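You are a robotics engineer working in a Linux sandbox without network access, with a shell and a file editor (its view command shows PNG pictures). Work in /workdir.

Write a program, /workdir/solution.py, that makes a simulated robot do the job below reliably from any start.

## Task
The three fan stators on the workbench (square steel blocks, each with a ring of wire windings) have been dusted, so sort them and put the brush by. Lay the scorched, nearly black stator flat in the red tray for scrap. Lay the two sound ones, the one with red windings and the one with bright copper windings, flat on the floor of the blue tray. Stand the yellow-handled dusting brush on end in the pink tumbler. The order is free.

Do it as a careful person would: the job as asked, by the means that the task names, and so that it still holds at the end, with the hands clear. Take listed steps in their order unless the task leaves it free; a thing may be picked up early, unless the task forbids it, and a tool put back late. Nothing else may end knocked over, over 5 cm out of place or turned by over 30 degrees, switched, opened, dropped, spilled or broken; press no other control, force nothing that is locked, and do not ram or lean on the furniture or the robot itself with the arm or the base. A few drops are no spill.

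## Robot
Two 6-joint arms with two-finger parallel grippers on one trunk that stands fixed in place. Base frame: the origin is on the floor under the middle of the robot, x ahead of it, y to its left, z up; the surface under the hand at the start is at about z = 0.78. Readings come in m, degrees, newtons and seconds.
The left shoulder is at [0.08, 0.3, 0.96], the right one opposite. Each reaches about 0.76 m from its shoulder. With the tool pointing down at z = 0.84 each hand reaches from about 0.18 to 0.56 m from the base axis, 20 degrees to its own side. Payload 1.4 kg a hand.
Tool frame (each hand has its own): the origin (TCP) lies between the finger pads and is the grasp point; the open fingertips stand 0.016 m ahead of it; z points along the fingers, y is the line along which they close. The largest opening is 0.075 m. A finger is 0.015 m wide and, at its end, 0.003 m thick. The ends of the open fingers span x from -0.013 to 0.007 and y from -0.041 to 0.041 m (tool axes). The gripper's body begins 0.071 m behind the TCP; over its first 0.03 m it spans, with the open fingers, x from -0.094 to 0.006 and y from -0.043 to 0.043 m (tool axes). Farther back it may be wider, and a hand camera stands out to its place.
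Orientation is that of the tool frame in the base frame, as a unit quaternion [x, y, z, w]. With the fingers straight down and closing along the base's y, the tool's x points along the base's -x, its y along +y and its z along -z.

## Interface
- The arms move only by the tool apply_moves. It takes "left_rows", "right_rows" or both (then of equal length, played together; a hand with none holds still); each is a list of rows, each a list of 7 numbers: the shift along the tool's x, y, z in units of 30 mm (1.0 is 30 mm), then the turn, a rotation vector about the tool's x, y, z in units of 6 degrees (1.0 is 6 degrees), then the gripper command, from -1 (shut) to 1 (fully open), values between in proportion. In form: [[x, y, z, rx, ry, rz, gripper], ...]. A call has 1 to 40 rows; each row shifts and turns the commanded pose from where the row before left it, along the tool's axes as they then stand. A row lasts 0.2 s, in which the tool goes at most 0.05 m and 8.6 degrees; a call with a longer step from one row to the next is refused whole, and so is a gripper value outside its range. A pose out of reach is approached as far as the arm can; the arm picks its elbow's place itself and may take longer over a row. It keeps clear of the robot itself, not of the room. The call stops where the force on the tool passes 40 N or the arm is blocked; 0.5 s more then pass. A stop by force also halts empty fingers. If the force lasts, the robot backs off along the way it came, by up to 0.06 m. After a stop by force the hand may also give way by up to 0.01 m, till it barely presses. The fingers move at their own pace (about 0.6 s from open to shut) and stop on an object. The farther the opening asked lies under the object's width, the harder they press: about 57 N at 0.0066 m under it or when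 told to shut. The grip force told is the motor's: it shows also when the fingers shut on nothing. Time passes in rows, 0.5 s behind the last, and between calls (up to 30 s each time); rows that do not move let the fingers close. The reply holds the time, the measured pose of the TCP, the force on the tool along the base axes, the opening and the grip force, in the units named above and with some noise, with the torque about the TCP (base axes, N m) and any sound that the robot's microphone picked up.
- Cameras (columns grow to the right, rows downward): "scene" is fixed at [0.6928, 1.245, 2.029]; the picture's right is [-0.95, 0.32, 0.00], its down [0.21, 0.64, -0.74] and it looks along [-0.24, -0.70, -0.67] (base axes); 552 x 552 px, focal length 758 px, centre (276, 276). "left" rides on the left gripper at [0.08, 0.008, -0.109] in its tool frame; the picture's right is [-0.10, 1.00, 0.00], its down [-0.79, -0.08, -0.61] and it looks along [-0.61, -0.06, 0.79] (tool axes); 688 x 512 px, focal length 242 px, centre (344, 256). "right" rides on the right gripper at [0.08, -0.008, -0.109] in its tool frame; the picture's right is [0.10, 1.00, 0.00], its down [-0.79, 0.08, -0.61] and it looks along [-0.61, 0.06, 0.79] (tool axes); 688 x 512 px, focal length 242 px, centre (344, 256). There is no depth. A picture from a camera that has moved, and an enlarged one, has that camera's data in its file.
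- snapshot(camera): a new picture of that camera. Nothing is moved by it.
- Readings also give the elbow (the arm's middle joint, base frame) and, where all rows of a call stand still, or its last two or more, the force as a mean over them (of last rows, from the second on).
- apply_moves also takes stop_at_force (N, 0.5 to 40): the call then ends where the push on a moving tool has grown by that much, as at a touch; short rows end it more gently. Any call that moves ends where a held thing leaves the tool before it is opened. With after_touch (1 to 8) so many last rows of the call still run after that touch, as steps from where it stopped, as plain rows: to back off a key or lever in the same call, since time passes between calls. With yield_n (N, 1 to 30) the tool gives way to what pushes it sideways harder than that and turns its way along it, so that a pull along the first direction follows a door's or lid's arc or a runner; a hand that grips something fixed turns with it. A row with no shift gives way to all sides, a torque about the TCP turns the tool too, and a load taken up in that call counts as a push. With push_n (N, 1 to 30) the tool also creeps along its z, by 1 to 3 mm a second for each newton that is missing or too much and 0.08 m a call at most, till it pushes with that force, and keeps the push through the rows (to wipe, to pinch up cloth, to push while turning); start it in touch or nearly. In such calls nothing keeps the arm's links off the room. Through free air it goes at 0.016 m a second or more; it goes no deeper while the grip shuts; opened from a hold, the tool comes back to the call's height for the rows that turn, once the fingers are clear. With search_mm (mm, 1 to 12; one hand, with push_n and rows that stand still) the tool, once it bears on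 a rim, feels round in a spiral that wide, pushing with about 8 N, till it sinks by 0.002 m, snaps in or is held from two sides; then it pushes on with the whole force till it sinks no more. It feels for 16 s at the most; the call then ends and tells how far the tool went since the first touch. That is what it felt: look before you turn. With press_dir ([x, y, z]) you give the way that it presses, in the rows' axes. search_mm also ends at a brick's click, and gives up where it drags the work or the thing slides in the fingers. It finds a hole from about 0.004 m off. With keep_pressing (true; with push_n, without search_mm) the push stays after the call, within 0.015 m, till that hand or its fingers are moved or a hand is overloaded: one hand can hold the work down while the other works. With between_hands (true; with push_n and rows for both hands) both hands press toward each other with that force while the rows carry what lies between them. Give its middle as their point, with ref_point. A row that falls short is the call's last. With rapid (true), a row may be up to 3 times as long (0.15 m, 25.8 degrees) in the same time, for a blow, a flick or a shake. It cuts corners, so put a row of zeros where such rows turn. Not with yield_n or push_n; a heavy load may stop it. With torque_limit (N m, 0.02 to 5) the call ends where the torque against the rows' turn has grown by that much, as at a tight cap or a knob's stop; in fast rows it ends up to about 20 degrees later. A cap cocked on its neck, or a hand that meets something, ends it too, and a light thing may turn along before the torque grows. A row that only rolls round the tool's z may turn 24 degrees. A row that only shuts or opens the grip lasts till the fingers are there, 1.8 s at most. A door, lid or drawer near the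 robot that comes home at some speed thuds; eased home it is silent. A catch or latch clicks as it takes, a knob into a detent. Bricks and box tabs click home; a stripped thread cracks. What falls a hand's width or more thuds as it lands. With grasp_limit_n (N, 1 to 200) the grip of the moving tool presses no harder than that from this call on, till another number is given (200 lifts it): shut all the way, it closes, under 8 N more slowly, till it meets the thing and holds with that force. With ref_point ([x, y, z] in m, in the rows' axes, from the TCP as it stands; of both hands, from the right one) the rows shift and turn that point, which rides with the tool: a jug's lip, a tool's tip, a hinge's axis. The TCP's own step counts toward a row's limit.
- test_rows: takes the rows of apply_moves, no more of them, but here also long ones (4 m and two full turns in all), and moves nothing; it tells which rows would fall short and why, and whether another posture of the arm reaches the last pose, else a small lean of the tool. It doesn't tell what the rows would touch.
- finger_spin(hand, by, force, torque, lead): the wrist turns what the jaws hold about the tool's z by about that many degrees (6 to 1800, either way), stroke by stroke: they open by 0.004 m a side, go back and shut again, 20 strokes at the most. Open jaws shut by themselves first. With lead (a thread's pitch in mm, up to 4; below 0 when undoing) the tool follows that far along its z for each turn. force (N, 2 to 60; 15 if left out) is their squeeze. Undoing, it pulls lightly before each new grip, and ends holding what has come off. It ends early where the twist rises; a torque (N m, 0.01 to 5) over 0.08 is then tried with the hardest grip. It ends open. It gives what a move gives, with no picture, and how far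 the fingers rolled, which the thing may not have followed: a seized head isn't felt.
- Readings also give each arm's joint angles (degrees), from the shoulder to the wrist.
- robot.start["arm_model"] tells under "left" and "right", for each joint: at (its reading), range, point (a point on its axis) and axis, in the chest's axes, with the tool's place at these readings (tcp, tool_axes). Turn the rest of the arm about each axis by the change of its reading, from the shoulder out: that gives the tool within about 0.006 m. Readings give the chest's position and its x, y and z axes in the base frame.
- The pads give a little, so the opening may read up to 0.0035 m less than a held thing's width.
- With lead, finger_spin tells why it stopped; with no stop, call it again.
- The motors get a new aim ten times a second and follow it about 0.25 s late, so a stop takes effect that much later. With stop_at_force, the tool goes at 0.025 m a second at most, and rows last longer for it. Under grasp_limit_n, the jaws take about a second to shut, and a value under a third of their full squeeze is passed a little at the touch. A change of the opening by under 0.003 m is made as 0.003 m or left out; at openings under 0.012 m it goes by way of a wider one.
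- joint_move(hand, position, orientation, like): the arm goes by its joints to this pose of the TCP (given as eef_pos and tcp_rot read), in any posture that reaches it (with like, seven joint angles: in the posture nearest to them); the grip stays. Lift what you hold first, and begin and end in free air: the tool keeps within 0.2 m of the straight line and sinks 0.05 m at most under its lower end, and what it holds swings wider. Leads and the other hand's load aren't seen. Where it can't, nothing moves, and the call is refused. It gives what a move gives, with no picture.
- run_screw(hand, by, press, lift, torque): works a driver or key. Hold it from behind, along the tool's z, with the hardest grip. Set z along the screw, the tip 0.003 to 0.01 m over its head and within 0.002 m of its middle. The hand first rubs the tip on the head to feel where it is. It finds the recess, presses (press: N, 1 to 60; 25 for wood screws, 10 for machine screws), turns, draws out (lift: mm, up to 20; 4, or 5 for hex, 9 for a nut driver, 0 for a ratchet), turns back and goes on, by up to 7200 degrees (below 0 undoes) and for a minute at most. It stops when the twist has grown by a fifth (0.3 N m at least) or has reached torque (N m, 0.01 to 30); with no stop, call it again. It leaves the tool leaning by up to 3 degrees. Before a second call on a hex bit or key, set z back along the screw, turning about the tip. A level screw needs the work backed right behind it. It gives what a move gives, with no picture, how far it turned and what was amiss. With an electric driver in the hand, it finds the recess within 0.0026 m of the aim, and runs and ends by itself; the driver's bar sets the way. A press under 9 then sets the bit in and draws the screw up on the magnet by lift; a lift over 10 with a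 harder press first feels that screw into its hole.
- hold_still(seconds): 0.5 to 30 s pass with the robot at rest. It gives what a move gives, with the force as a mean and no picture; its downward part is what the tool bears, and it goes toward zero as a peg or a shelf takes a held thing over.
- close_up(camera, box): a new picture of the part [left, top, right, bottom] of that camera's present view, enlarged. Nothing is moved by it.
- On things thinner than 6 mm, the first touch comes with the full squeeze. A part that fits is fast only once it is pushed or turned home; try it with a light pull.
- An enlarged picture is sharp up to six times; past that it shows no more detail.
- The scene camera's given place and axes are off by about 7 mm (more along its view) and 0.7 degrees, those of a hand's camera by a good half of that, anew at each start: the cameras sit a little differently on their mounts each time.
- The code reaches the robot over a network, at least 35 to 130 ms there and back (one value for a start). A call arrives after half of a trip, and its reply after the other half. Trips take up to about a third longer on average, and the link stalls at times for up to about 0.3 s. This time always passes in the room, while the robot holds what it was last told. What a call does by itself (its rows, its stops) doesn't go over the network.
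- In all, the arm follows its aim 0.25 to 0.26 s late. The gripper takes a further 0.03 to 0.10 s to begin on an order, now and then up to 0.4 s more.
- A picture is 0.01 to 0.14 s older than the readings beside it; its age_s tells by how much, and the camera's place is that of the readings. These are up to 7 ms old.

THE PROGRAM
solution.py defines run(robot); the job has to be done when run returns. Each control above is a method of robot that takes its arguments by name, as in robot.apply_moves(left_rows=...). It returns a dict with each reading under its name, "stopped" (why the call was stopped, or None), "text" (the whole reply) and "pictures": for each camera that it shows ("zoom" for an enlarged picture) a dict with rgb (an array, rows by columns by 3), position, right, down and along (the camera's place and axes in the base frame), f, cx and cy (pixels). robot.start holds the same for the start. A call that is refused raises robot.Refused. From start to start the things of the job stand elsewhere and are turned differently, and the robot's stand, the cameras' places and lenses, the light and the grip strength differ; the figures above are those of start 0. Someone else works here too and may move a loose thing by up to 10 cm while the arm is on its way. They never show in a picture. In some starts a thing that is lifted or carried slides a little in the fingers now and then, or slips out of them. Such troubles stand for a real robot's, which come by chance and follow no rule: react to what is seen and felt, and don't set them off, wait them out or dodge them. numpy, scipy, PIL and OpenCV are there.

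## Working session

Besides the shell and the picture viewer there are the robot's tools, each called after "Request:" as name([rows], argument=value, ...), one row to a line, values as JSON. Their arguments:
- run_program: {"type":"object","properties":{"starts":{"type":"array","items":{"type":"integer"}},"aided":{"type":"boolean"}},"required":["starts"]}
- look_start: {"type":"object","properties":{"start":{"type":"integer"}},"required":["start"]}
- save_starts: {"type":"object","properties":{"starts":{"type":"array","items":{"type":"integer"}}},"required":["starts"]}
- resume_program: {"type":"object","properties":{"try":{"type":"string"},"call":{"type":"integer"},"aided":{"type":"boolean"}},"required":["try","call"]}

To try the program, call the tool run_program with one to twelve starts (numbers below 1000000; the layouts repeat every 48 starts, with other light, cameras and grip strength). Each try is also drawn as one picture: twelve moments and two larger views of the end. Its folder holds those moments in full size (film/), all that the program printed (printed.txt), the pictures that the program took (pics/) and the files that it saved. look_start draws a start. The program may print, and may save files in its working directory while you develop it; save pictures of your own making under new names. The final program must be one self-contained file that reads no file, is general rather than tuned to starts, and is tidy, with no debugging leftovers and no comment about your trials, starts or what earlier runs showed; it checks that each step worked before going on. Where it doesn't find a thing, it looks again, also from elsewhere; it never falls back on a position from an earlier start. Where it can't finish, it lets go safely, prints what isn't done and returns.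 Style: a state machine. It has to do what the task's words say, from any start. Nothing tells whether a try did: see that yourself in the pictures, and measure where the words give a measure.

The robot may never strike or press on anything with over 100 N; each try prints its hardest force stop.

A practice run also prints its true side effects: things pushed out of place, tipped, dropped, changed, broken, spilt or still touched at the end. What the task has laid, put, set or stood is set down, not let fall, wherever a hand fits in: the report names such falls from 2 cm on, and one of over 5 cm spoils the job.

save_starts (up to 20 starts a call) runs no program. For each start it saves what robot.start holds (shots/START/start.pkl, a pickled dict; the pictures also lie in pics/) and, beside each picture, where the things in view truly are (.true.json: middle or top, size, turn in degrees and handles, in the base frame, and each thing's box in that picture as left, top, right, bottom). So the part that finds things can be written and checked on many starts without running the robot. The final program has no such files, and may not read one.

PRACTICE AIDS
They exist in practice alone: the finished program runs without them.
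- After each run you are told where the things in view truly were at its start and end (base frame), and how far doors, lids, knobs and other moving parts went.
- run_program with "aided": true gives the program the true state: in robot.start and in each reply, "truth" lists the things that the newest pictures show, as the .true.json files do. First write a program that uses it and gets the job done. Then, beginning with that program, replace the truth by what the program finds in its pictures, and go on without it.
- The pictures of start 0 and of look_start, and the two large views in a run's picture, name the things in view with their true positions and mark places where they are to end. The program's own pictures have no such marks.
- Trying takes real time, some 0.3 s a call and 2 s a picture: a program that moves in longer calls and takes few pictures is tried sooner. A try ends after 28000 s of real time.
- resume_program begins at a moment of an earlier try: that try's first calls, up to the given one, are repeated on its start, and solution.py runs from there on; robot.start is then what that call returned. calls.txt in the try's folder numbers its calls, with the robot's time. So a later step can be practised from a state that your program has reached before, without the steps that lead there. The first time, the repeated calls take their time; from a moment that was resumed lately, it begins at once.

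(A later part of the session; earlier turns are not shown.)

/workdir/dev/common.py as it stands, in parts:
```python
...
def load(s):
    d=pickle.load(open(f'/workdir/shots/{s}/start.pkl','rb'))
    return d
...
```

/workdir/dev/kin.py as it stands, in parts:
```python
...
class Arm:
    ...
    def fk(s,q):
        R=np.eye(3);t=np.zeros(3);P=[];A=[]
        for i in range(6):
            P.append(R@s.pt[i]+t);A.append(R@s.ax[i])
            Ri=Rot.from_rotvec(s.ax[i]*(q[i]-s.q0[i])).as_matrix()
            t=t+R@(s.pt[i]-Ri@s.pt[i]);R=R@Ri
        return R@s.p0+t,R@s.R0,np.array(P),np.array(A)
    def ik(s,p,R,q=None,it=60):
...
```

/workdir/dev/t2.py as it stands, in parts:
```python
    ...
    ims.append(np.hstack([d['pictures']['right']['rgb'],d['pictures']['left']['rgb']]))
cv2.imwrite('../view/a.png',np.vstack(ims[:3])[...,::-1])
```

View /workdir/view/a.png

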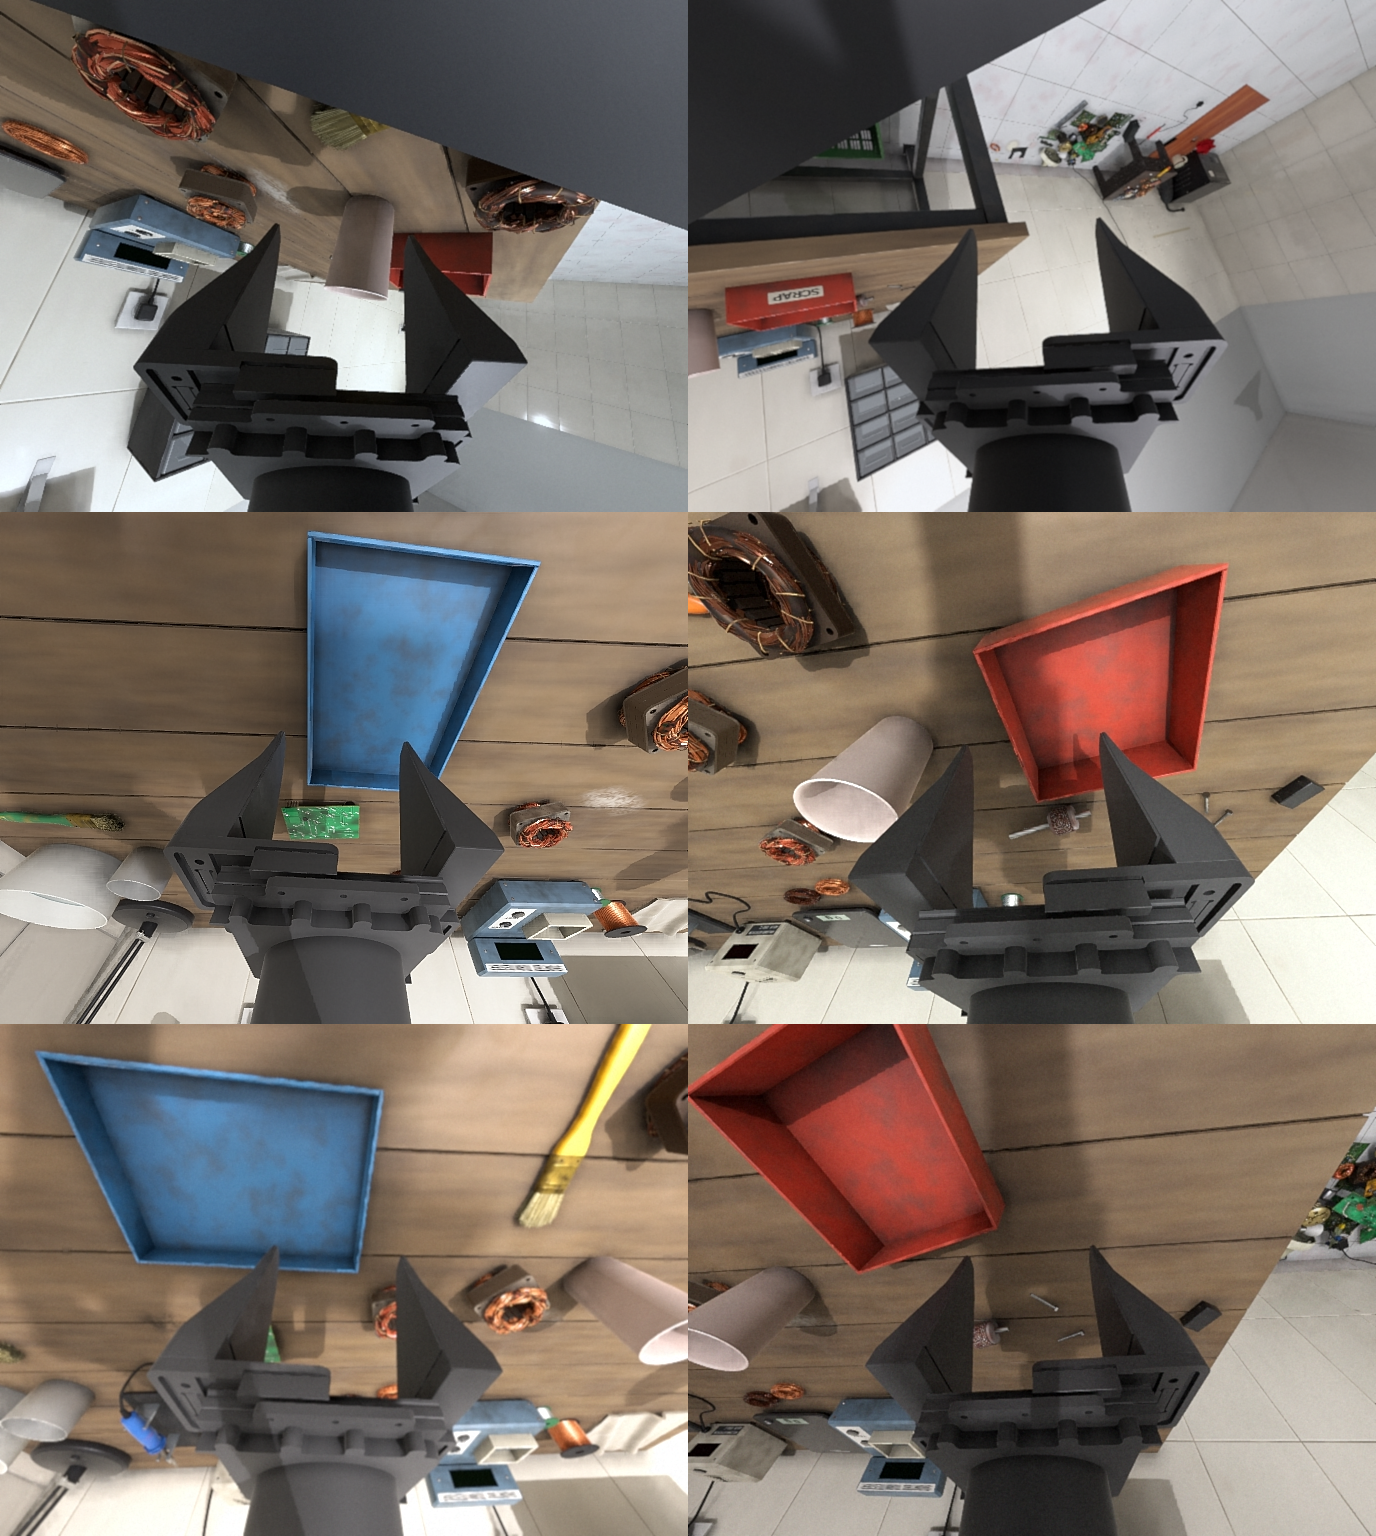

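```bash
cd /workdir; cat > solution.py <<'E'
import numpy as np, pickle, time, os
from scipy.spatial.transform import Rotation as Rot
def toolR(yaw,pitch=0,roll=0):
    return Rot.from_euler('ZYX',[yaw,-pitch,roll],degrees=True).as_matrix()@np.diag([-1,1,-1.])
def pose(r,h): return np.array(r[h+'_eef_pos']),Rot.from_quat(r[h+'_tcp_rot']).as_matrix()
def rows(p0,R0,p1,R1,g,step=0.03,rs=7):
    rv=Rot.from_matrix(R0.T@R1).as_rotvec()
    n=int(max(1,np.ceil(np.linalg.norm(p1-p0)/step),np.ceil(np.degrees(np.linalg.norm(rv))/rs)))
    out=[];R=R0
    for i in range(n):
        out.append([*(R.T@(p1-p0)/n/0.03),*(np.degrees(rv)/n/6),g]);R=R@Rot.from_rotvec(rv/n).as_matrix()
    return [[float(v) for v in r] for r in out]
def run(robot):
    print(os.getcwd(),os.listdir('.'))
    log=[]
    r=robot.start; print(r.keys())
    T={t['name']:t for t in r['truth'] if 'centre' in t}
    h='right'
    p,R=pose(r,h)
    def show(tag,r,p1,R1):
        q,Q=pose(r,h)
        print(tag,'t',r['time_s'],'err mm',((q-p1)*1000).round(1),'deg',np.degrees(Rot.from_matrix(Q@R1.T).as_rotvec()).round(2),'F',r[h+'_force'],r['stopped'],list(r.get('pictures',{}).keys()))
    def go(p1,R1,tag):
        nonlocal p,R
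        t=time.time()
        r=robot.apply_moves(right_rows=rows(p,R,p1,R1,1)); show(tag,r,p1,R1);print('real',time.time()-t)
        p,R=p1,R1;log.append((tag,r))
        return r
    r=go(p+[0,0,0.08],R,'up');print(r['text'])
    for i in range(3):
        r=robot.apply_moves(right_rows=[[0,0,0,0,0,0,1]]);show('still',r,p,R)
    r=robot.hold_still(seconds=1);show('hold',r,p,R);print(r['text'])
    for name in ('red fan stator','copper fan stator','scorched fan stator','yellow dusting brush','pink tumbler'):
        c=np.array(T[name]['centre'])
        yaw=np.degrees(np.arctan2(c[1]+0.3,c[0]-0.06));rad=np.hypot(c[1]+0.3,c[0]-0.06)
        R1=toolR(yaw,max(0,(rad-0.42)*180))
        p1=c-R1[:,2]*0.10; p1[2]=max(p1[2],0.92)
        r=go(p1,R1,name)
        t=time.time();r=robot.snapshot(camera='right');print('snap',time.time()-t,r['text'],r.keys());log.append(('snap',r))
        b=[t for t in r['truth'] if t['name']==name and 'centre' in t][0]
        print(b)
        x0,y0,x1,y1=b['box'];
        t=time.time();r=robot.close_up(camera='right',box=[max(0,x0-15),max(0,y0-15),min(688,x1+15),min(512,y1+15)]);print('zoom',time.time()-t,r['text'],{k:(v.shape if k=='rgb' else v) for k,v in r['pictures']['zoom'].items()});log.append(('zoom',r))
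    r=robot.close_up(camera='scene',box=[150,250,450,550]);print({k:(v.shape if k=='rgb' else v) for k,v in r['pictures']['zoom'].items()})
    print(robot.test_rows(right_rows=[[-20,0,0,0,0,0,1]]))
    pickle.dump(log,open('log.pkl','wb'))
E
```

```text
(no output)
```

Request:
run_program(starts=[1], aided=true)

```text
start 1: the program crashed; ended at 7 s after 7 calls; force stops 0; side effects: none; picture: runs/004_start1/film.png
truly, at the start (base frame, m): scorched fan stator middle [0.337, 0.067, 0.802], turned -135.0 degrees; red tray top [0.388, 0.266, 0.783], turned -66.0 degrees; red fan stator middle [0.541, -0.166, 0.799], turned -50.0 degrees; blue tray top [0.348, -0.242, 0.783], turned 100.0 degrees; copper fan stator middle [0.572, 0.017, 0.804], turned 103.0 degrees; yellow dusting brush middle [0.328, -0.06, 0.785], turned 0.0 degrees; pink tumbler middle [0.553, 0.134, 0.829], turned 103.0 degrees; red tray middle [0.388, 0.266, 0.805], turned -66.0 degrees; blue tray middle [0.348, -0.242, 0.794], turned 100.0 degrees; stator bolt middle [0.517, 0.35, 0.783], turned -130.0 degrees; fan rotor middle [0.567, 0.251, 0.796], turned -70.0 degrees; fan regulator board middle [0.58, -0.375, 0.788], turned -86.0 degrees; stator bolt middle [0.585, 0.383, 0.783], turned -60.0 degrees; stator bolt middle [0.563, 0.447, 0.783], turned 20.0 degrees; fan capacitor middle [0.55, 0.54, 0.787], turned -30.0 degrees; hank of copper wire middle [0.715, -0.145, 0.786], turned -80.0 degrees
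truly, at the end (base frame, m): scorched fan stator middle [0.337, 0.067, 0.802], turned -135.0 degrees; red tray top [0.388, 0.266, 0.783], turned -66.0 degrees; red fan stator middle [0.541, -0.166, 0.799], turned -50.0 degrees; blue tray top [0.348, -0.242, 0.783], turned 100.0 degrees; copper fan stator middle [0.572, 0.017, 0.804], turned 103.0 degrees; yellow dusting brush middle [0.328, -0.06, 0.785], turned 0.0 degrees; pink tumbler middle [0.553, 0.134, 0.829], turned 103.0 degrees; red tray middle [0.388, 0.266, 0.805], turned -66.0 degrees; stator bolt middle [0.517, 0.35, 0.783], turned -130.0 degrees; fan rotor middle [0.567, 0.251, 0.796], turned -70.0 degrees; blue tray middle [0.348, -0.242, 0.794], turned 100.0 degrees; stator bolt middle [0.585, 0.383, 0.783], turned -60.0 degrees; stator bolt middle [0.563, 0.447, 0.783], turned 20.0 degrees; hank of copper wire middle [0.715, -0.145, 0.786], turned -80.0 degrees; fan regulator board middle [0.58, -0.375, 0.788], turned -86.0 degrees; hank of burnt wire middle [0.745, -0.225, 0.786], turned -80.0 degrees
002]
left_force: [0.3, -0.6, 1.1]
left_torque: [0.0, 0.01, 0.01]
left_finger_gap: 0.075
left_finger_force: 0.1
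left_joint angles: [0.3, 26.6, 0.0, 93.2, 60.0, 90.3, -0.3]
left_elbow: [0.1979, 0.2991, 1.1959]
right_eef_pos: [0.3981, -0.2998, 0.9579]
right_tcp_rot: [-0.005, 1.0, -0.003, -0.004]
right_force: [-0.8, 0.3, -3.6]
right_torque: [0.01, -0.07, -0.01]
right_finger_gap: 0.075
right_finger_force: 0.1
right_joint angles: [0.2, 25.0, 0.0, 79.0, 76.3, 90.4, -0.4]
right_elbow: [0.1919, -0.2991, 1.199]
right joints allow a turn about the tool's z of: [120.0, -120.0]
chest position: [0.0001, -0.0001, 0.96]
chest axes: [[1.0, 0.0, 0.0], [0.0, 1.0, 0.0], [0.0, 0.0, 1.0]]
still t 2.0 err mm [-1.2 -0.2 -6.7] deg [-0.   0.8 -0. ] F [0.2, 0.4, -1.4] None []
still t 2.8 err mm [-1.2 -0.2 -6.6] deg [-0.   0.8 -0. ] F [-0.8, -0.2, -2.1] None []
still t 3.5 err mm [-1.2 -0.2 -6.5] deg [-0.   0.8 -0. ] F [-0.2, 0.4, -2.6] None []
hold t 5.1 err mm [-1.1 -0.3 -6.4] deg [-0.12  0.8  -0.  ] F [0.2, 0.3, -1.8] None []
time_s: 5.1
left_eef_pos: [0.3976, 0.2992, 0.8857]
left_tcp_rot: [0.005, 1.0, 0.003, 0.002]
left_force: [-0.7, 0.5, -1.0]
left_mean force: [-0.12, -0.12, -0.33]
left_torque: [0.02, -0.01, 0.01]
left_finger_gap: 0.075
left_finger_force: 0.0
left_joint angles: [0.3, 26.6, 0.0, 93.2, 60.0, 90.3, -0.3]
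left_elbow: [0.1979, 0.2991, 1.1959]
right_eef_pos: [0.3983, -0.3, 0.9582]
right_tcp_rot: [-0.005, 1.0, -0.004, -0.003]
right_force: [0.2, 0.3, -1.8]
right_mean force: [-0.27, 0.3, -1.77]
right_torque: [-0.03, -0.05, -0.02]
right_finger_gap: 0.075
right_finger_force: 0.2
right_joint angles: [0.2, 25.0, 0.0, 79.0, 76.3, 90.4, -0.4]
right_elbow: [0.192, -0.3, 1.199]
chest position: [0.0001, -0.0001, 0.96]
chest axes: [[1.0, 0.0, 0.0], [0.0, 1.0, 0.0], [0.0, 0.0, 1.0]]
red fan stator t 6.9 err mm [ 0.2 -0.6  4.1] deg [ 0.25 -0.53 -0.37] F [1.6, -0.2, 0.4] None []
real 0.8488924503326416
snap 0.5572717189788818 taken dict_keys(['stopped', 'text', 'taken', 'truth', 'pictures'])
{'name': 'red fan stator', 'centre': [0.541, -0.166, 0.799], 'size': [0.06, 0.06, 0.038], 'yaw': -50.0, 'tilt': 0, 'foot_top_z': [0.78, 0.818]}
Traceback (most recent call last):
  File "solution.py", line 42, in run
    x0,y0,x1,y1=b['box'];
                ~^^^^^^^
KeyError: 'box'
```

Request:
run_program(starts=[1], aided=true)

```text
start 1: the program ran to its end; ended at 16 s after 22 calls; force stops 0; side effects: none; picture: runs/005_start1/film.png
truly, at the start (base frame, m): scorched fan stator middle [0.337, 0.067, 0.802], turned -135.0 degrees; red tray top [0.388, 0.266, 0.783], turned -66.0 degrees; red fan stator middle [0.541, -0.166, 0.799], turned -50.0 degrees; blue tray top [0.348, -0.242, 0.783], turned 100.0 degrees; copper fan stator middle [0.572, 0.017, 0.804], turned 103.0 degrees; yellow dusting brush middle [0.328, -0.06, 0.785], turned 0.0 degrees; pink tumbler middle [0.553, 0.134, 0.829], turned 103.0 degrees; red tray middle [0.388, 0.266, 0.805], turned -66.0 degrees; blue tray middle [0.348, -0.242, 0.794], turned 100.0 degrees; stator bolt middle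 [0.517, 0.35, 0.783], turned -130.0 degrees; fan rotor middle [0.567, 0.251, 0.796], turned -70.0 degrees; fan regulator board middle [0.58, -0.375, 0.788], turned -86.0 degrees; stator bolt middle [0.585, 0.383, 0.783], turned -60.0 degrees; stator bolt middle [0.563, 0.447, 0.783], turned 20.0 degrees; fan capacitor middle [0.55, 0.54, 0.787], turned -30.0 degrees; hank of copper wire middle [0.715, -0.145, 0.786], turned -80.0 degrees
truly, at the end (base frame, m): scorched fan stator middle [0.337, 0.067, 0.802], turned -135.0 degrees; red tray top [0.388, 0.266, 0.783], turned -66.0 degrees; red fan stator middle [0.541, -0.166, 0.799], turned -50.0 degrees; blue tray top [0.348, -0.242, 0.783], turned 100.0 degrees; copper fan stator middle [0.572, 0.017, 0.804], turned 103.0 degrees; yellow dusting brush middle [0.328, -0.06, 0.785], turned 0.0 degrees; pink tumbler middle [0.553, 0.134, 0.829], turned 103.0 degrees; red tray middle [0.388, 0.266, 0.805], turned -66.0 degrees; stator bolt middle [0.517, 0.35, 0.783], turned -130.0 degrees; fan rotor middle [0.567, 0.251, 0.796], turned -70.0 degrees; stator bolt middle [0.585, 0.383, 0.783], turned -60.0 degrees; stator bolt middle [0.563, 0.447, 0.783], turned 20.0 degrees; stator bolt middle [0.599, 0.475, 0.783], turned -15.0 degrees; fan capacitor middle [0.55, 0.54, 0.787], turned -30.0 degrees; test key middle [0.782, -0.022, 0.832], slid to -0.0 (shut 0.0, open 0.002); hank of copper wire middle [0.715, -0.145, 0.786], turned -80.0 degrees
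truly, parts that move: test key slides from 0 (shut) to 2 (open) mm: -0 at the start, -0 to -0 on the way, -0 at the end
last pose from here)', 'right hand would fall short': 'row 1 (row 1: the arm is stretched; short by 0.55 m and 0.0 degrees; no clear posture reaches the last pose from here)', 'truth': [{'name': 'scorched fan stator', 'centre': [0.337, 0.067, 0.802], 'size': [0.062, 0.062, 0.044], 'yaw': -135.0, 'tilt': 0, 'foot_top_z': [0.78, 0.824]}, {'name': 'red tray', 'top': [0.388, 0.266, 0.783], 'size': [0.132, 0.132], 'yaw': -66.0}, {'name': 'red fan stator', 'centre': [0.541, -0.166, 0.799], 'size': [0.06, 0.06, 0.038], 'yaw': -50.0, 'tilt': 0, 'foot_top_z': [0.78, 0.818]}, {'name': 'copper fan stator', 'centre': [0.572, 0.017, 0.804], 'size': [0.062, 0.062, 0.047], 'yaw': 103.0, 'tilt': 0, 'foot_top_z': [0.78, 0.827]}, {'name': 'yellow dusting brush', 'centre': [0.328, -0.06, 0.785], 'size': [0.161, 0.031, 0.01], 'yaw': 0.0, 'tilt': 0, 'foot_top_z': [0.78, 0.79]}, {'name': 'pink tumbler', 'centre': [0.553, 0.134, 0.829], 'size': [0.066, 0.064, 0.098], 'yaw': 103.0, 'tilt': 0, 'foot_top_z': [0.78, 0.878]}, {'name': 'red tray', 'centre': [0.388, 0.266, 0.805], 'size': [0.14, 0.14, 0.05], 'yaw': -66.0, 'tilt': 0, 'foot_top_z': [0.78, 0.83]}, {'name': 'stator bolt', 'centre': [0.517, 0.35, 0.783], 'size': [0.039, 0.008, 0.007], 'yaw': -130.0, 'tilt': 3, 'foot_top_z': [0.778, 0.787]}, {'name': 'fan rotor', 'centre': [0.567, 0.251, 0.796], 'size': [0.11, 0.031, 0.031], 'yaw': -70.0, 'tilt': 0, 'foot_top_z': [0.78, 0.811]}, {'name': 'stator bolt', 'centre': [0.585, 0.383, 0.783], 'size': [0.039, 0.008, 0.007], 'yaw': -60.0, 'tilt': 3, 'foot_top_z': [0.778, 0.787]}, {'name': 'stator bolt', 'centre': [0.563, 0.447, 0.783], 'size': [0.039, 0.008, 0.007], 'yaw': 20.0,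 'tilt': 3, 'foot_top_z': [0.778, 0.787]}, {'name': 'stator bolt', 'centre': [0.599, 0.475, 0.783], 'size': [0.039, 0.008, 0.007], 'yaw': -15.0, 'tilt': 3, 'foot_top_z': [0.778, 0.787]}, {'name': 'fan capacitor', 'centre': [0.55, 0.54, 0.787], 'size': [0.037, 0.024, 0.014], 'yaw': -30.0, 'tilt': 0, 'foot_top_z': [0.78, 0.794]}, {'name': 'test key', 'centre': [0.782, -0.022, 0.832], 'handles': [[0.782, -0.022, 0.833]], 'moves': 'slides', 'axis': [0.0, 0.0, -1.0], 'now': -0.0, 'shut_open': [0.0, 0.002]}, {'name': 'hank of copper wire', 'centre': [0.715, -0.145, 0.786], 'size': [0.06, 0.046, 0.012], 'yaw': -80.0, 'tilt': 0, 'foot_top_z': [0.78, 0.792]}, {'name': 'reel of solder', 'centre': [0.805, 0.165, 0.792], 'size': [0.044, 0.044, 0.024], 'yaw': -90.0, 'tilt': 0, 'foot_top_z': [0.78, 0.804]}], 'pictures': {}}
```

```bash
cd /workdir/runs/005_start1; cut -c1-330 printed.txt | tail -n +3; ls pics; python3 - <<'E'
import cv2,glob,numpy as np
z=[cv2.imread(f) for f in sorted(glob.glob('pics/*zoom*.png'))]
print([i.shape for i in z])
z=[cv2.resize(i,(560,560)) for i in z]
cv2.imwrite('/workdir/view/a.png',np.vstack([np.hstack(z[:3]),np.hstack(z[3:6])]))
z=[cv2.imread(f) for f in sorted(glob.glob('pics/*right.png'))][1:]
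cv2.imwrite('/workdir/view/b.png',np.vstack([np.hstack(z[:2]),np.hstack(z[3:5])]))
E
```

```text
up t 1.2 err mm [-1.3 -0.1 -6.7] deg [-0.    0.92 -0.  ] F [-0.8, 0.3, -3.6] None []
real 0.5041000843048096
still t 2.0 err mm [-1.2 -0.2 -6.7] deg [-0.   0.8 -0. ] F [0.2, 0.4, -1.4] None []
still t 2.8 err mm [-1.2 -0.2 -6.6] deg [-0.   0.8 -0. ] F [-0.8, -0.2, -2.1] None []
still t 3.5 err mm [-1.2 -0.2 -6.5] deg [-0.   0.8 -0. ] F [-0.2, 0.4, -2.6] None []
hold t 5.1 err mm [-1.1 -0.3 -6.4] deg [-0.12  0.8  -0.  ] F [0.2, 0.3, -1.8] None []
red fan stator t 6.9 err mm [ 0.2 -0.6  4.1] deg [ 0.25 -0.53 -0.37] F [1.6, -0.2, 0.4] None []
real 0.6897163391113281
snap 0.5464282035827637 dict_keys(['stopped', 'text', 'taken', 'truth', 'pictures'])
{'name': 'red fan stator', 'centre': [0.541, -0.166, 0.799], 'size': [0.06, 0.06, 0.038], 'yaw': -50.0, 'tilt': 0, 'foot_top_z': [0.78, 0.818]}
zoom 0.40016913414001465 3.94 times; it has an f, cx and cy of its own {'position': array([ 0.4175, -0.2088,  1.0099]), 'right': array([-0.3532,  0.9353, -0.0213]), 'down': array([0.5646, 0.2312, 0.7923]), 'along': array([ 0.7459,  0.2678, -0.6097]), 'f': 955.1, 'cx': 340.1, 'cy': 618.3, 'age_s': 0.122, 'rgb': (512, 688, 3)}
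copper fan stator t 8.9 err mm [-2.6 -1.7  2.8] deg [-0.01  0.36 -0.43] F [-7.8, -5.6, -1.8] None []
real 0.6146891117095947
snap 0.48160457611083984 dict_keys(['stopped', 'text', 'taken', 'truth', 'pictures'])
{'name': 'copper fan stator', 'centre': [0.572, 0.017, 0.804], 'size': [0.062, 0.062, 0.047], 'yaw': 103.0, 'tilt': 0, 'foot_top_z': [0.78, 0.827]}
zoom 0.39751672744750977 3.82 times; it has an f, cx and cy of its own {'position': array([ 0.4191, -0.0863,  0.9725]), 'right': array([-0.589 ,  0.8067, -0.048 ]), 'down': array([0.2465, 0.2359, 0.9399]), 'along': array([ 0.7696,  0.5417, -0.3379]), 'f': 926.6, 'cx': 336.4, 'cy': 645.7, 'age_s': 0.128, 'rgb': (512, 688, 3)}
scorched fan stator t 11.1 err mm [ 0.5 -3.1  2.3] deg [ 0.21 -0.43  0.42] F [-7.6, -9.9, -2.9] None []
real 0.6359682083129883
snap 0.5042712688446045 dict_keys(['stopped', 'text', 'taken', 'truth', 'pictures'])
{'name': 'scorched fan stator', 'centre': [0.337, 0.067, 0.802], 'size': [0.062, 0.062, 0.044], 'yaw': -135.0, 'tilt': 0, 'foot_top_z': [0.78, 0.824]}
zoom 0.3725931644439697 3.82 times; it has an f, cx and cy of its own {'position': array([ 0.2797, -0.0268,  1.0205]), 'right': array([-0.8574,  0.5144, -0.0148]), 'down': array([0.3529, 0.6086, 0.7107]), 'along': array([ 0.3746,  0.6042, -0.7033]), 'f': 926.6, 'cx': 336.4, 'cy': 569.3, 'age_s': 0.116, 'rgb': (512, 688, 3)}
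yellow dusting brush t 12.7 err mm [-1.2  1.2 -4.3] deg [-0.38  0.35  0.1 ] F [6.3, 5.5, 0.9] None []
real 0.48543477058410645
snap 0.3971426486968994 dict_keys(['stopped', 'text', 'taken', 'truth', 'pictures'])
{'name': 'yellow dusting brush', 'centre': [0.328, -0.06, 0.785], 'size': [0.161, 0.031, 0.01], 'yaw': 0.0, 'tilt': 0, 'foot_top_z': [0.78, 0.79]}
zoom 0.36777353286743164 1.77 times; it has an f, cx and cy of its own {'position': array([ 0.2727, -0.1188,  1.0263]), 'right': array([-0.7387,  0.674 ,  0.0014]), 'down': array([0.5377, 0.5881, 0.6041]), 'along': array([ 0.4064,  0.447 , -0.7969]), 'f': 429.6, 'cx': 348.4, 'cy': 402.2, 'age_s': 0.111, 'rgb': (512, 688, 3)}
pink tumbler t 15.2 err mm [-2.1  0.7  5.6] deg [ 0.06 -0.38  0.1 ] F [-9.4, -7.9, -2.2] None []
real 0.7879931926727295
snap 0.4392240047454834 dict_keys(['stopped', 'text', 'taken', 'truth', 'pictures'])
{'name': 'pink tumbler', 'centre': [0.553, 0.134, 0.829], 'size': [0.066, 0.064, 0.098], 'yaw': 103.0, 'tilt': 0, 'foot_top_z': [0.78, 0.878]}
zoom 0.3834419250488281 2.52 times; it has an f, cx and cy of its own {'position': array([ 0.4053, -0.0046,  0.9517]), 'right': array([-0.714 ,  0.6968, -0.0699]), 'down': array([0.0634, 0.1637, 0.9845]), 'along': array([ 0.6973,  0.6984, -0.1611]), 'f': 611.6, 'cx': 345.3, 'cy': 504.4, 'age_s': 0.109, 'rgb': (512, 688, 3)}
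{'position': array([ 0.8449, -0.3088,  1.6252]), 'right': array([0.5678, 0.8231, 0.    ]), 'down': array([ 0.6415, -0.4425, -0.6266]), 'along': array([-0.5158,  0.3558, -0.7793]), 'f': 1117.2, 'cx': 231.8, 'cy': 47.8, 'age_s': 0.129, 'rgb': (552, 552, 3)}
{'stopped': None, 'text': 'right hand would fall short: row 1 (row 1: the arm is stretched; short by 0.55 m and 0.0 degrees; no clear posture reaches the last pose from here)', 'right hand would fall short': 'row 1 (row 1: the arm is stretched; short by 0.55 m and 0.0 degrees; no clear posture reaches the last pose from here)', 
000_left.json
000_left.png
000_right.json
000_right.png
000_scene.json
000_scene.png
008_right.json
008_right.png
009_zoom.json
009_zoom.png
011_right.json
011_right.png
012_zoom.json
012_zoom.png
015_right.json
015_right.png
016_zoom.json
016_zoom.png
018_right.json
018_right.png
019_zoom.json
019_zoom.png
021_right.json
021_right.png
022_zoom.json
022_zoom.png
023_zoom.json
023_zoom.png
[(512, 688, 3), (512, 688, 3), (512, 688, 3), (512, 688, 3), (512, 688, 3), (552, 552, 3)]
```

View /workdir/view/a.png

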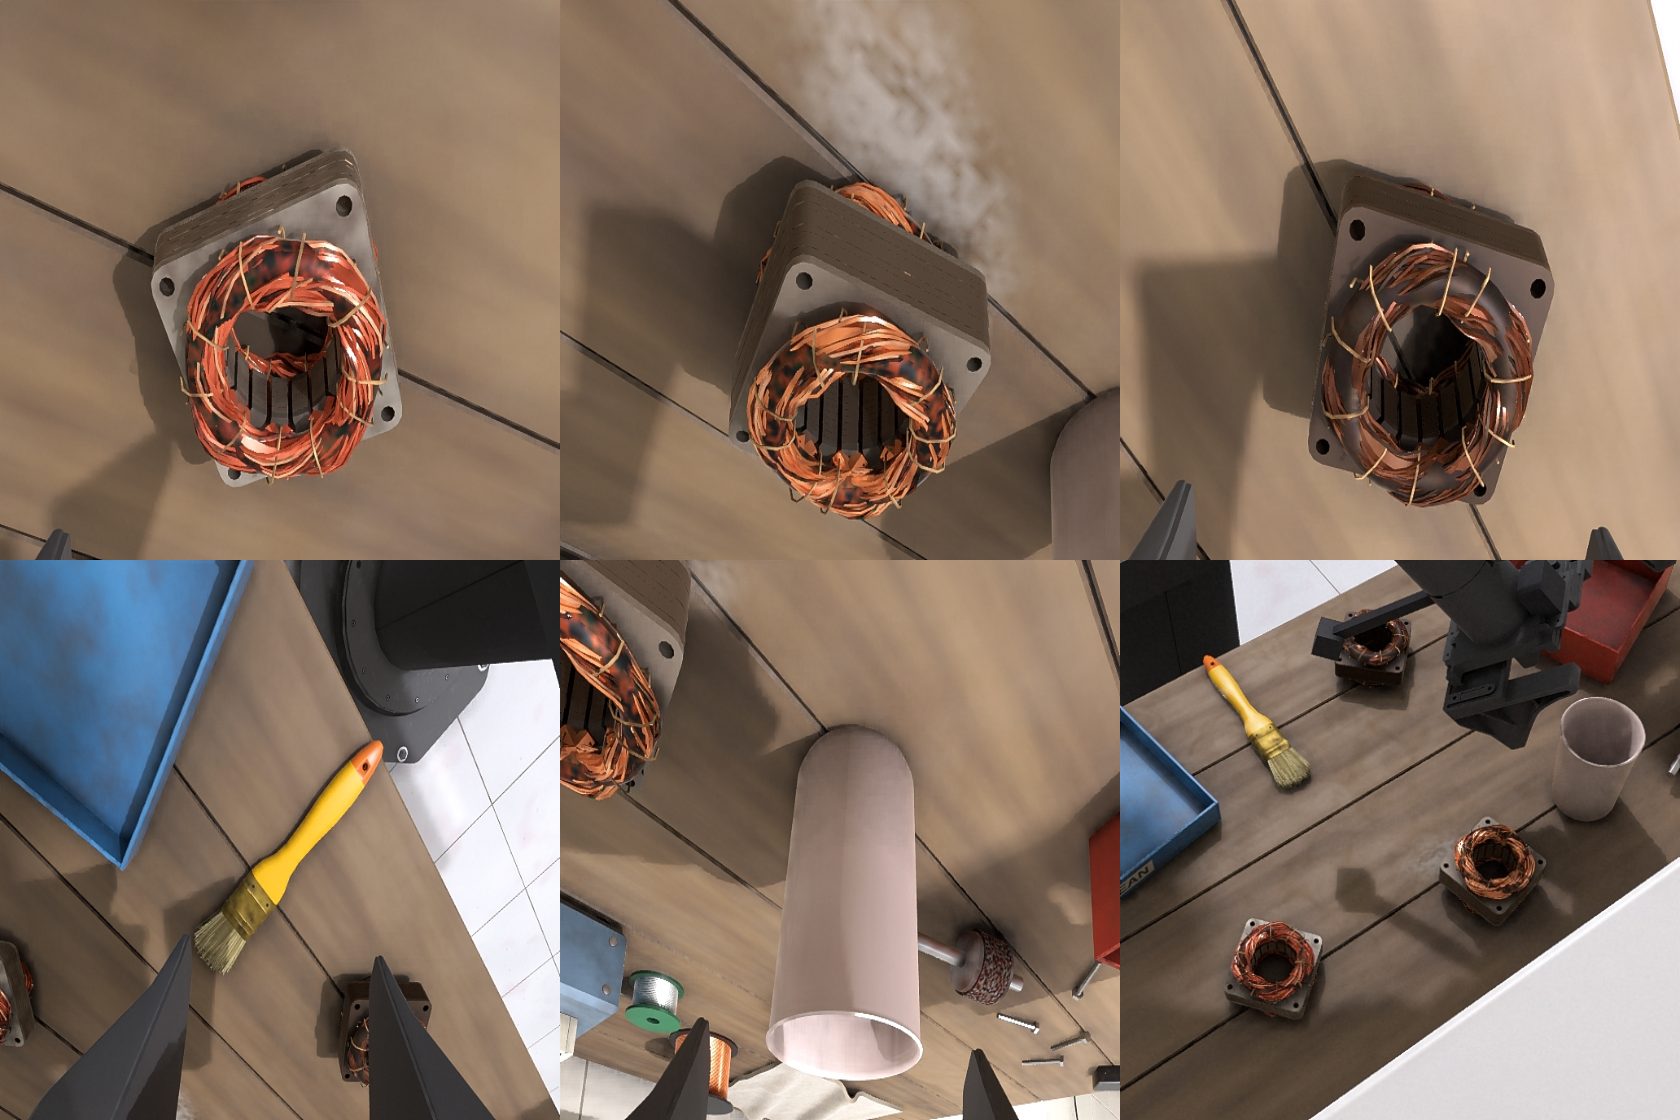

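View /workdir/view/b.png

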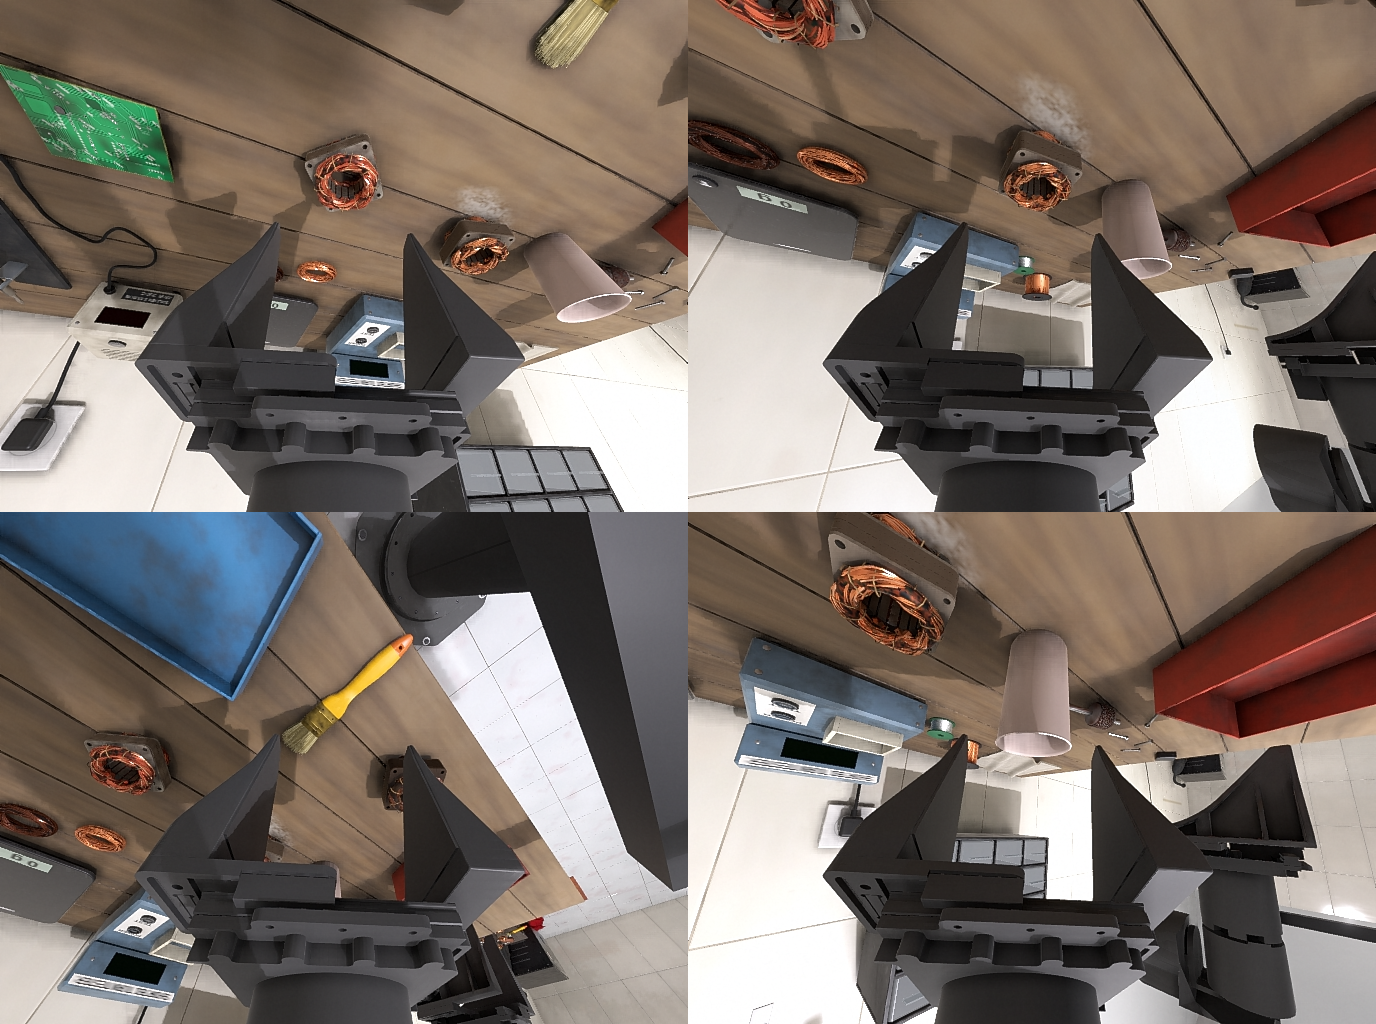

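```bash
cd /workdir; cat > dev/rt.py <<'E'
import numpy as np, pickle, time, os, sys
from scipy.spatial.transform import Rotation as Rot
from kin import *
def pose(r,h): return np.array(r[h+'_eef_pos']),Rot.from_quat(r[h+'_tcp_rot']).as_matrix()
def proj(cam,P):
    d=np.asarray(P)-cam['position'];z=d@cam['along']
    return np.stack([cam['cx']+cam['f']*(d@cam['right'])/z,cam['cy']+cam['f']*(d@cam['down'])/z],-1)
class Rig:
    def __init__(s,robot):
        s.robot=robot;s.r=robot.start;s.g={'left':1,'right':1}
        s.arm={h:Arm(s.r['arm_model'][h],np.array(s.r['chest position']),np.array(s.r['chest axes']).T) for h in s.g}
    def q(s,h): return np.radians(np.array(s.r[h+'_joint angles'])[s.arm[h].keep])
    def rows(s,h,poses):
        p0,R0=pose(s.r,h);out=[]
        for p1,R1 in poses:
            rv=Rot.from_matrix(R0.T@R1).as_rotvec()
            n=int(max(1,np.ceil(np.linalg.norm(p1-p0)/0.035),np.ceil(np.degrees(np.linalg.norm(rv))/7.5)))
            R=R0
            for i in range(n):
                out.append([*(R.T@(p1-p0)/n/0.03),*(np.degrees(rv)/n/6),s.g[h]]);R=R@Rot.from_rotvec(rv/n).as_matrix()
            p0,R0=p1,R1
        return [[float(v) for v in r] for r in out]
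    def run(s,h,rows,**kw):
        for i in range(0,len(rows),40):
            s.r=s.robot.apply_moves(**{h+'_rows':rows[i:i+40]},**kw)
            if s.r['stopped']: print('STOP',s.r['stopped']);return False
        return True
    def line(s,h,p,R,settle=0,**kw):
        ok=s.run(h,s.rows(h,[(p,R)]),**kw)
        for i in range(settle):
            if not ok or np.linalg.norm(pose(s.r,h)[0]-p)<0.001: break
            ok=s.run(h,s.rows(h,[(p,R)]))
        return ok
    def joints(s,h,q1):
        q0=s.q(h);n=int(np.abs(q1-q0).max()/0.08)+1
        return s.run(h,s.rows(h,[s.arm[h].fk(q0+(q1-q0)*(i+1)/n)[:2] for i in range(n)]))
    def go(s,h,p,R):
        q=s.arm[h].ik(np.array(p),R,s.q(h))
        if q is None: q=s.arm[h].ik(np.array(p),R,np.radians([0,30,90,30,90,0]))
        if q is None: print('no ik',p);return False
        return s.joints(h,q)
    def grip(s,h,g,n=1,**kw):
        s.g[h]=g;return s.run(h,[[0,0,0,0,0,0,g]]*n,**kw)
    def zoom(s,camera,cam,c,rad):
        u,v=proj(cam,c);w=cam['f']*rad/((np.asarray(c)-cam['position'])@cam['along']);H,W=cam['rgb'].shape[:2]
        b=[int(max(0,u-w)),int(max(0,v-w)),int(min(W,u+w)),int(min(H,v+w))]
        if b[2]-b[0]<8 or b[3]-b[1]<8: return None
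        return s.robot.close_up(camera=camera,box=b)['pictures']['zoom']
E
cat > solution.py <<'E'
import sys; sys.path.insert(0,'/workdir/dev')
from rt import *
def run(robot):
    G=Rig(robot);log=[];h='right'
    sc=robot.start['pictures']['scene']
    G.go(h,[0.4,-0.3,1.0],toolR(0,20))
    G.go('left',[0.3,0.5,1.0],toolR(30,20))
    p=np.array([0.42,-0.05,1.02])
    v=p-sc['position'];v/=np.linalg.norm(v)
    for axis,sign,g in ((0,1,1),(1,1,1),(1,-1,1),(0,1,-1)):
        best=None
        for a in range(0,360,10):
            e1=np.cross(v,[0,0,1]);e1/=np.linalg.norm(e1);e2=np.cross(v,e1)
            z=e1*np.cos(np.radians(a))+e2*np.sin(np.radians(a))
            if axis==0: x=sign*v;y=np.cross(z,x)
            else: y=sign*v;x=np.cross(y,z)
            R=np.stack([x,y,z],1)
            q=G.arm[h].ik(p+0.05*z,R,np.radians([30,30,90,30,90,0]))
            if q is not None:
                m=np.minimum(q-G.arm[h].lo,G.arm[h].hi-q).min()
                if best is None or m>best[0]: best=(m,q)
        if best is None: print('none',axis,sign);continue
        G.g[h]=g
        G.joints(h,best[1]);G.grip(h,g)
        pp,RR=pose(G.r,h)
        log.append((axis,sign,G.r,G.zoom('scene',sc,pp-RR[:,2]*0.08,0.15),robot.snapshot(camera=h)['pictures'][h]))
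    pickle.dump(log,open('log.pkl','wb'))
E
```

```text
(no output)
```

Request:
run_program(starts=[23])

```text
start 23: the program ran to its end; ended at 29 s after 18 calls; force stops 0; side effects: none; picture: runs/006_start23/film.png
truly, at the start (base frame, m): scorched fan stator middle [0.464, 0.141, 0.802], turned 148.0 degrees; red tray top [0.474, 0.342, 0.783], turned -122.0 degrees; red fan stator middle [0.588, -0.132, 0.799], turned -69.0 degrees; blue tray top [0.435, -0.209, 0.783], turned -88.0 degrees; copper fan stator middle [0.678, -0.04, 0.804], turned -85.0 degrees; yellow dusting brush middle [0.506, 0.005, 0.785], turned -41.0 degrees; pink tumbler middle [0.657, 0.081, 0.829], turned 65.0 degrees; red tray middle [0.474, 0.342, 0.805], turned -122.0 degrees; blue tray middle [0.435, -0.209, 0.794], turned -88.0 degrees; stator bolt middle [0.617, 0.4, 0.783], turned -130.0 degrees; fan rotor middle [0.667, 0.301, 0.796], turned -70.0 degrees; fan regulator board middle [0.68, -0.325, 0.788], turned -86.0 degrees; stator bolt middle [0.685, 0.433, 0.783], turned -60.0 degrees; fan capacitor middle [0.65, 0.59, 0.787], turned -30.0 degrees; lead of the bench iron middle [0.825, -0.399, 0.786]
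truly, at the end (base frame, m): scorched fan stator middle [0.464, 0.141, 0.802], turned 148.0 degrees; red tray top [0.474, 0.342, 0.783], turned -122.0 degrees; red fan stator middle [0.588, -0.132, 0.799], turned -69.0 degrees; blue tray top [0.435, -0.209, 0.783], turned -88.0 degrees; copper fan stator middle [0.678, -0.04, 0.804], turned -85.0 degrees; yellow dusting brush middle [0.506, 0.005, 0.785], turned -41.0 degrees; pink tumbler middle [0.657, 0.081, 0.829], turned 65.0 degrees; blue tray middle [0.435, -0.209, 0.794], turned -88.0 degrees; red tray middle [0.474, 0.342, 0.805], turned -122.0 degrees; stator bolt middle [0.617, 0.4, 0.783], turned -130.0 degrees; fan regulator board middle [0.68, -0.325, 0.788], turned -86.0 degrees; hank of copper wire middle [0.815, -0.095, 0.786], turned -80.0 degrees; fan capacitor middle [0.65, 0.59, 0.787], turned -30.0 degrees; stator bolt middle [0.663, 0.497, 0.783], turned 20.0 degrees; stator bolt middle [0.685, 0.433, 0.783], turned -60.0 degrees
```

```bash
cd /workdir/dev; cat > t3.py <<'E'
from rt import *; import cv2
log=pickle.load(open('../runs/006_start23/log.pkl','rb'))
out=[]
for axis,sign,r,z,hc in log:
    p,R=pose(r,'right')
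    a=1-axis
    S=2500
    U,V=np.meshgrid(np.arange(-0.14,0.14,1/S),np.arange(-0.25,0.05,1/S))
    L=np.zeros(U.shape+(3,));L[...,a]=U;L[...,2]=V
    if axis==0: L[...,0]=-0.02
    uv=proj(z,p+L@R.T).astype(np.float32)
    im=cv2.remap(z['rgb'],uv[...,0],uv[...,1],cv2.INTER_LINEAR)
    im=(255*(im/255)**0.6).astype(np.uint8)
    for t in np.arange(-0.14,0.141,0.02):
        x=int((t+0.14)*S);cv2.line(im,(x,0),(x,2000),(0,255,0) if abs(t)<1e-6 else (0,130,255),1);cv2.putText(im,f'{t*1000:.0f}',(x+2,12),0,0.4,(255,255,0))
    for t in np.arange(-0.24,0.05,0.02):
        x=int((t+0.25)*S);cv2.line(im,(0,x),(2000,x),(0,255,0) if abs(t)<1e-6 else (0,130,255),1);cv2.putText(im,f'{t*1000:.0f}',(2,x-2),0,0.4,(255,255,0))
    out.append(im);print(axis,sign,r['right_finger_gap'])
while len(out)<4: out.append(out[0]*0)
cv2.imwrite('../view/a.png',np.vstack([np.hstack(out[:2]),np.hstack(out[2:])])[...,::-1])
E
python3 t3.py
```

```text
0 1 0.0749
1 1 0.0749
1 -1 0.0749
0 1 0.0
```

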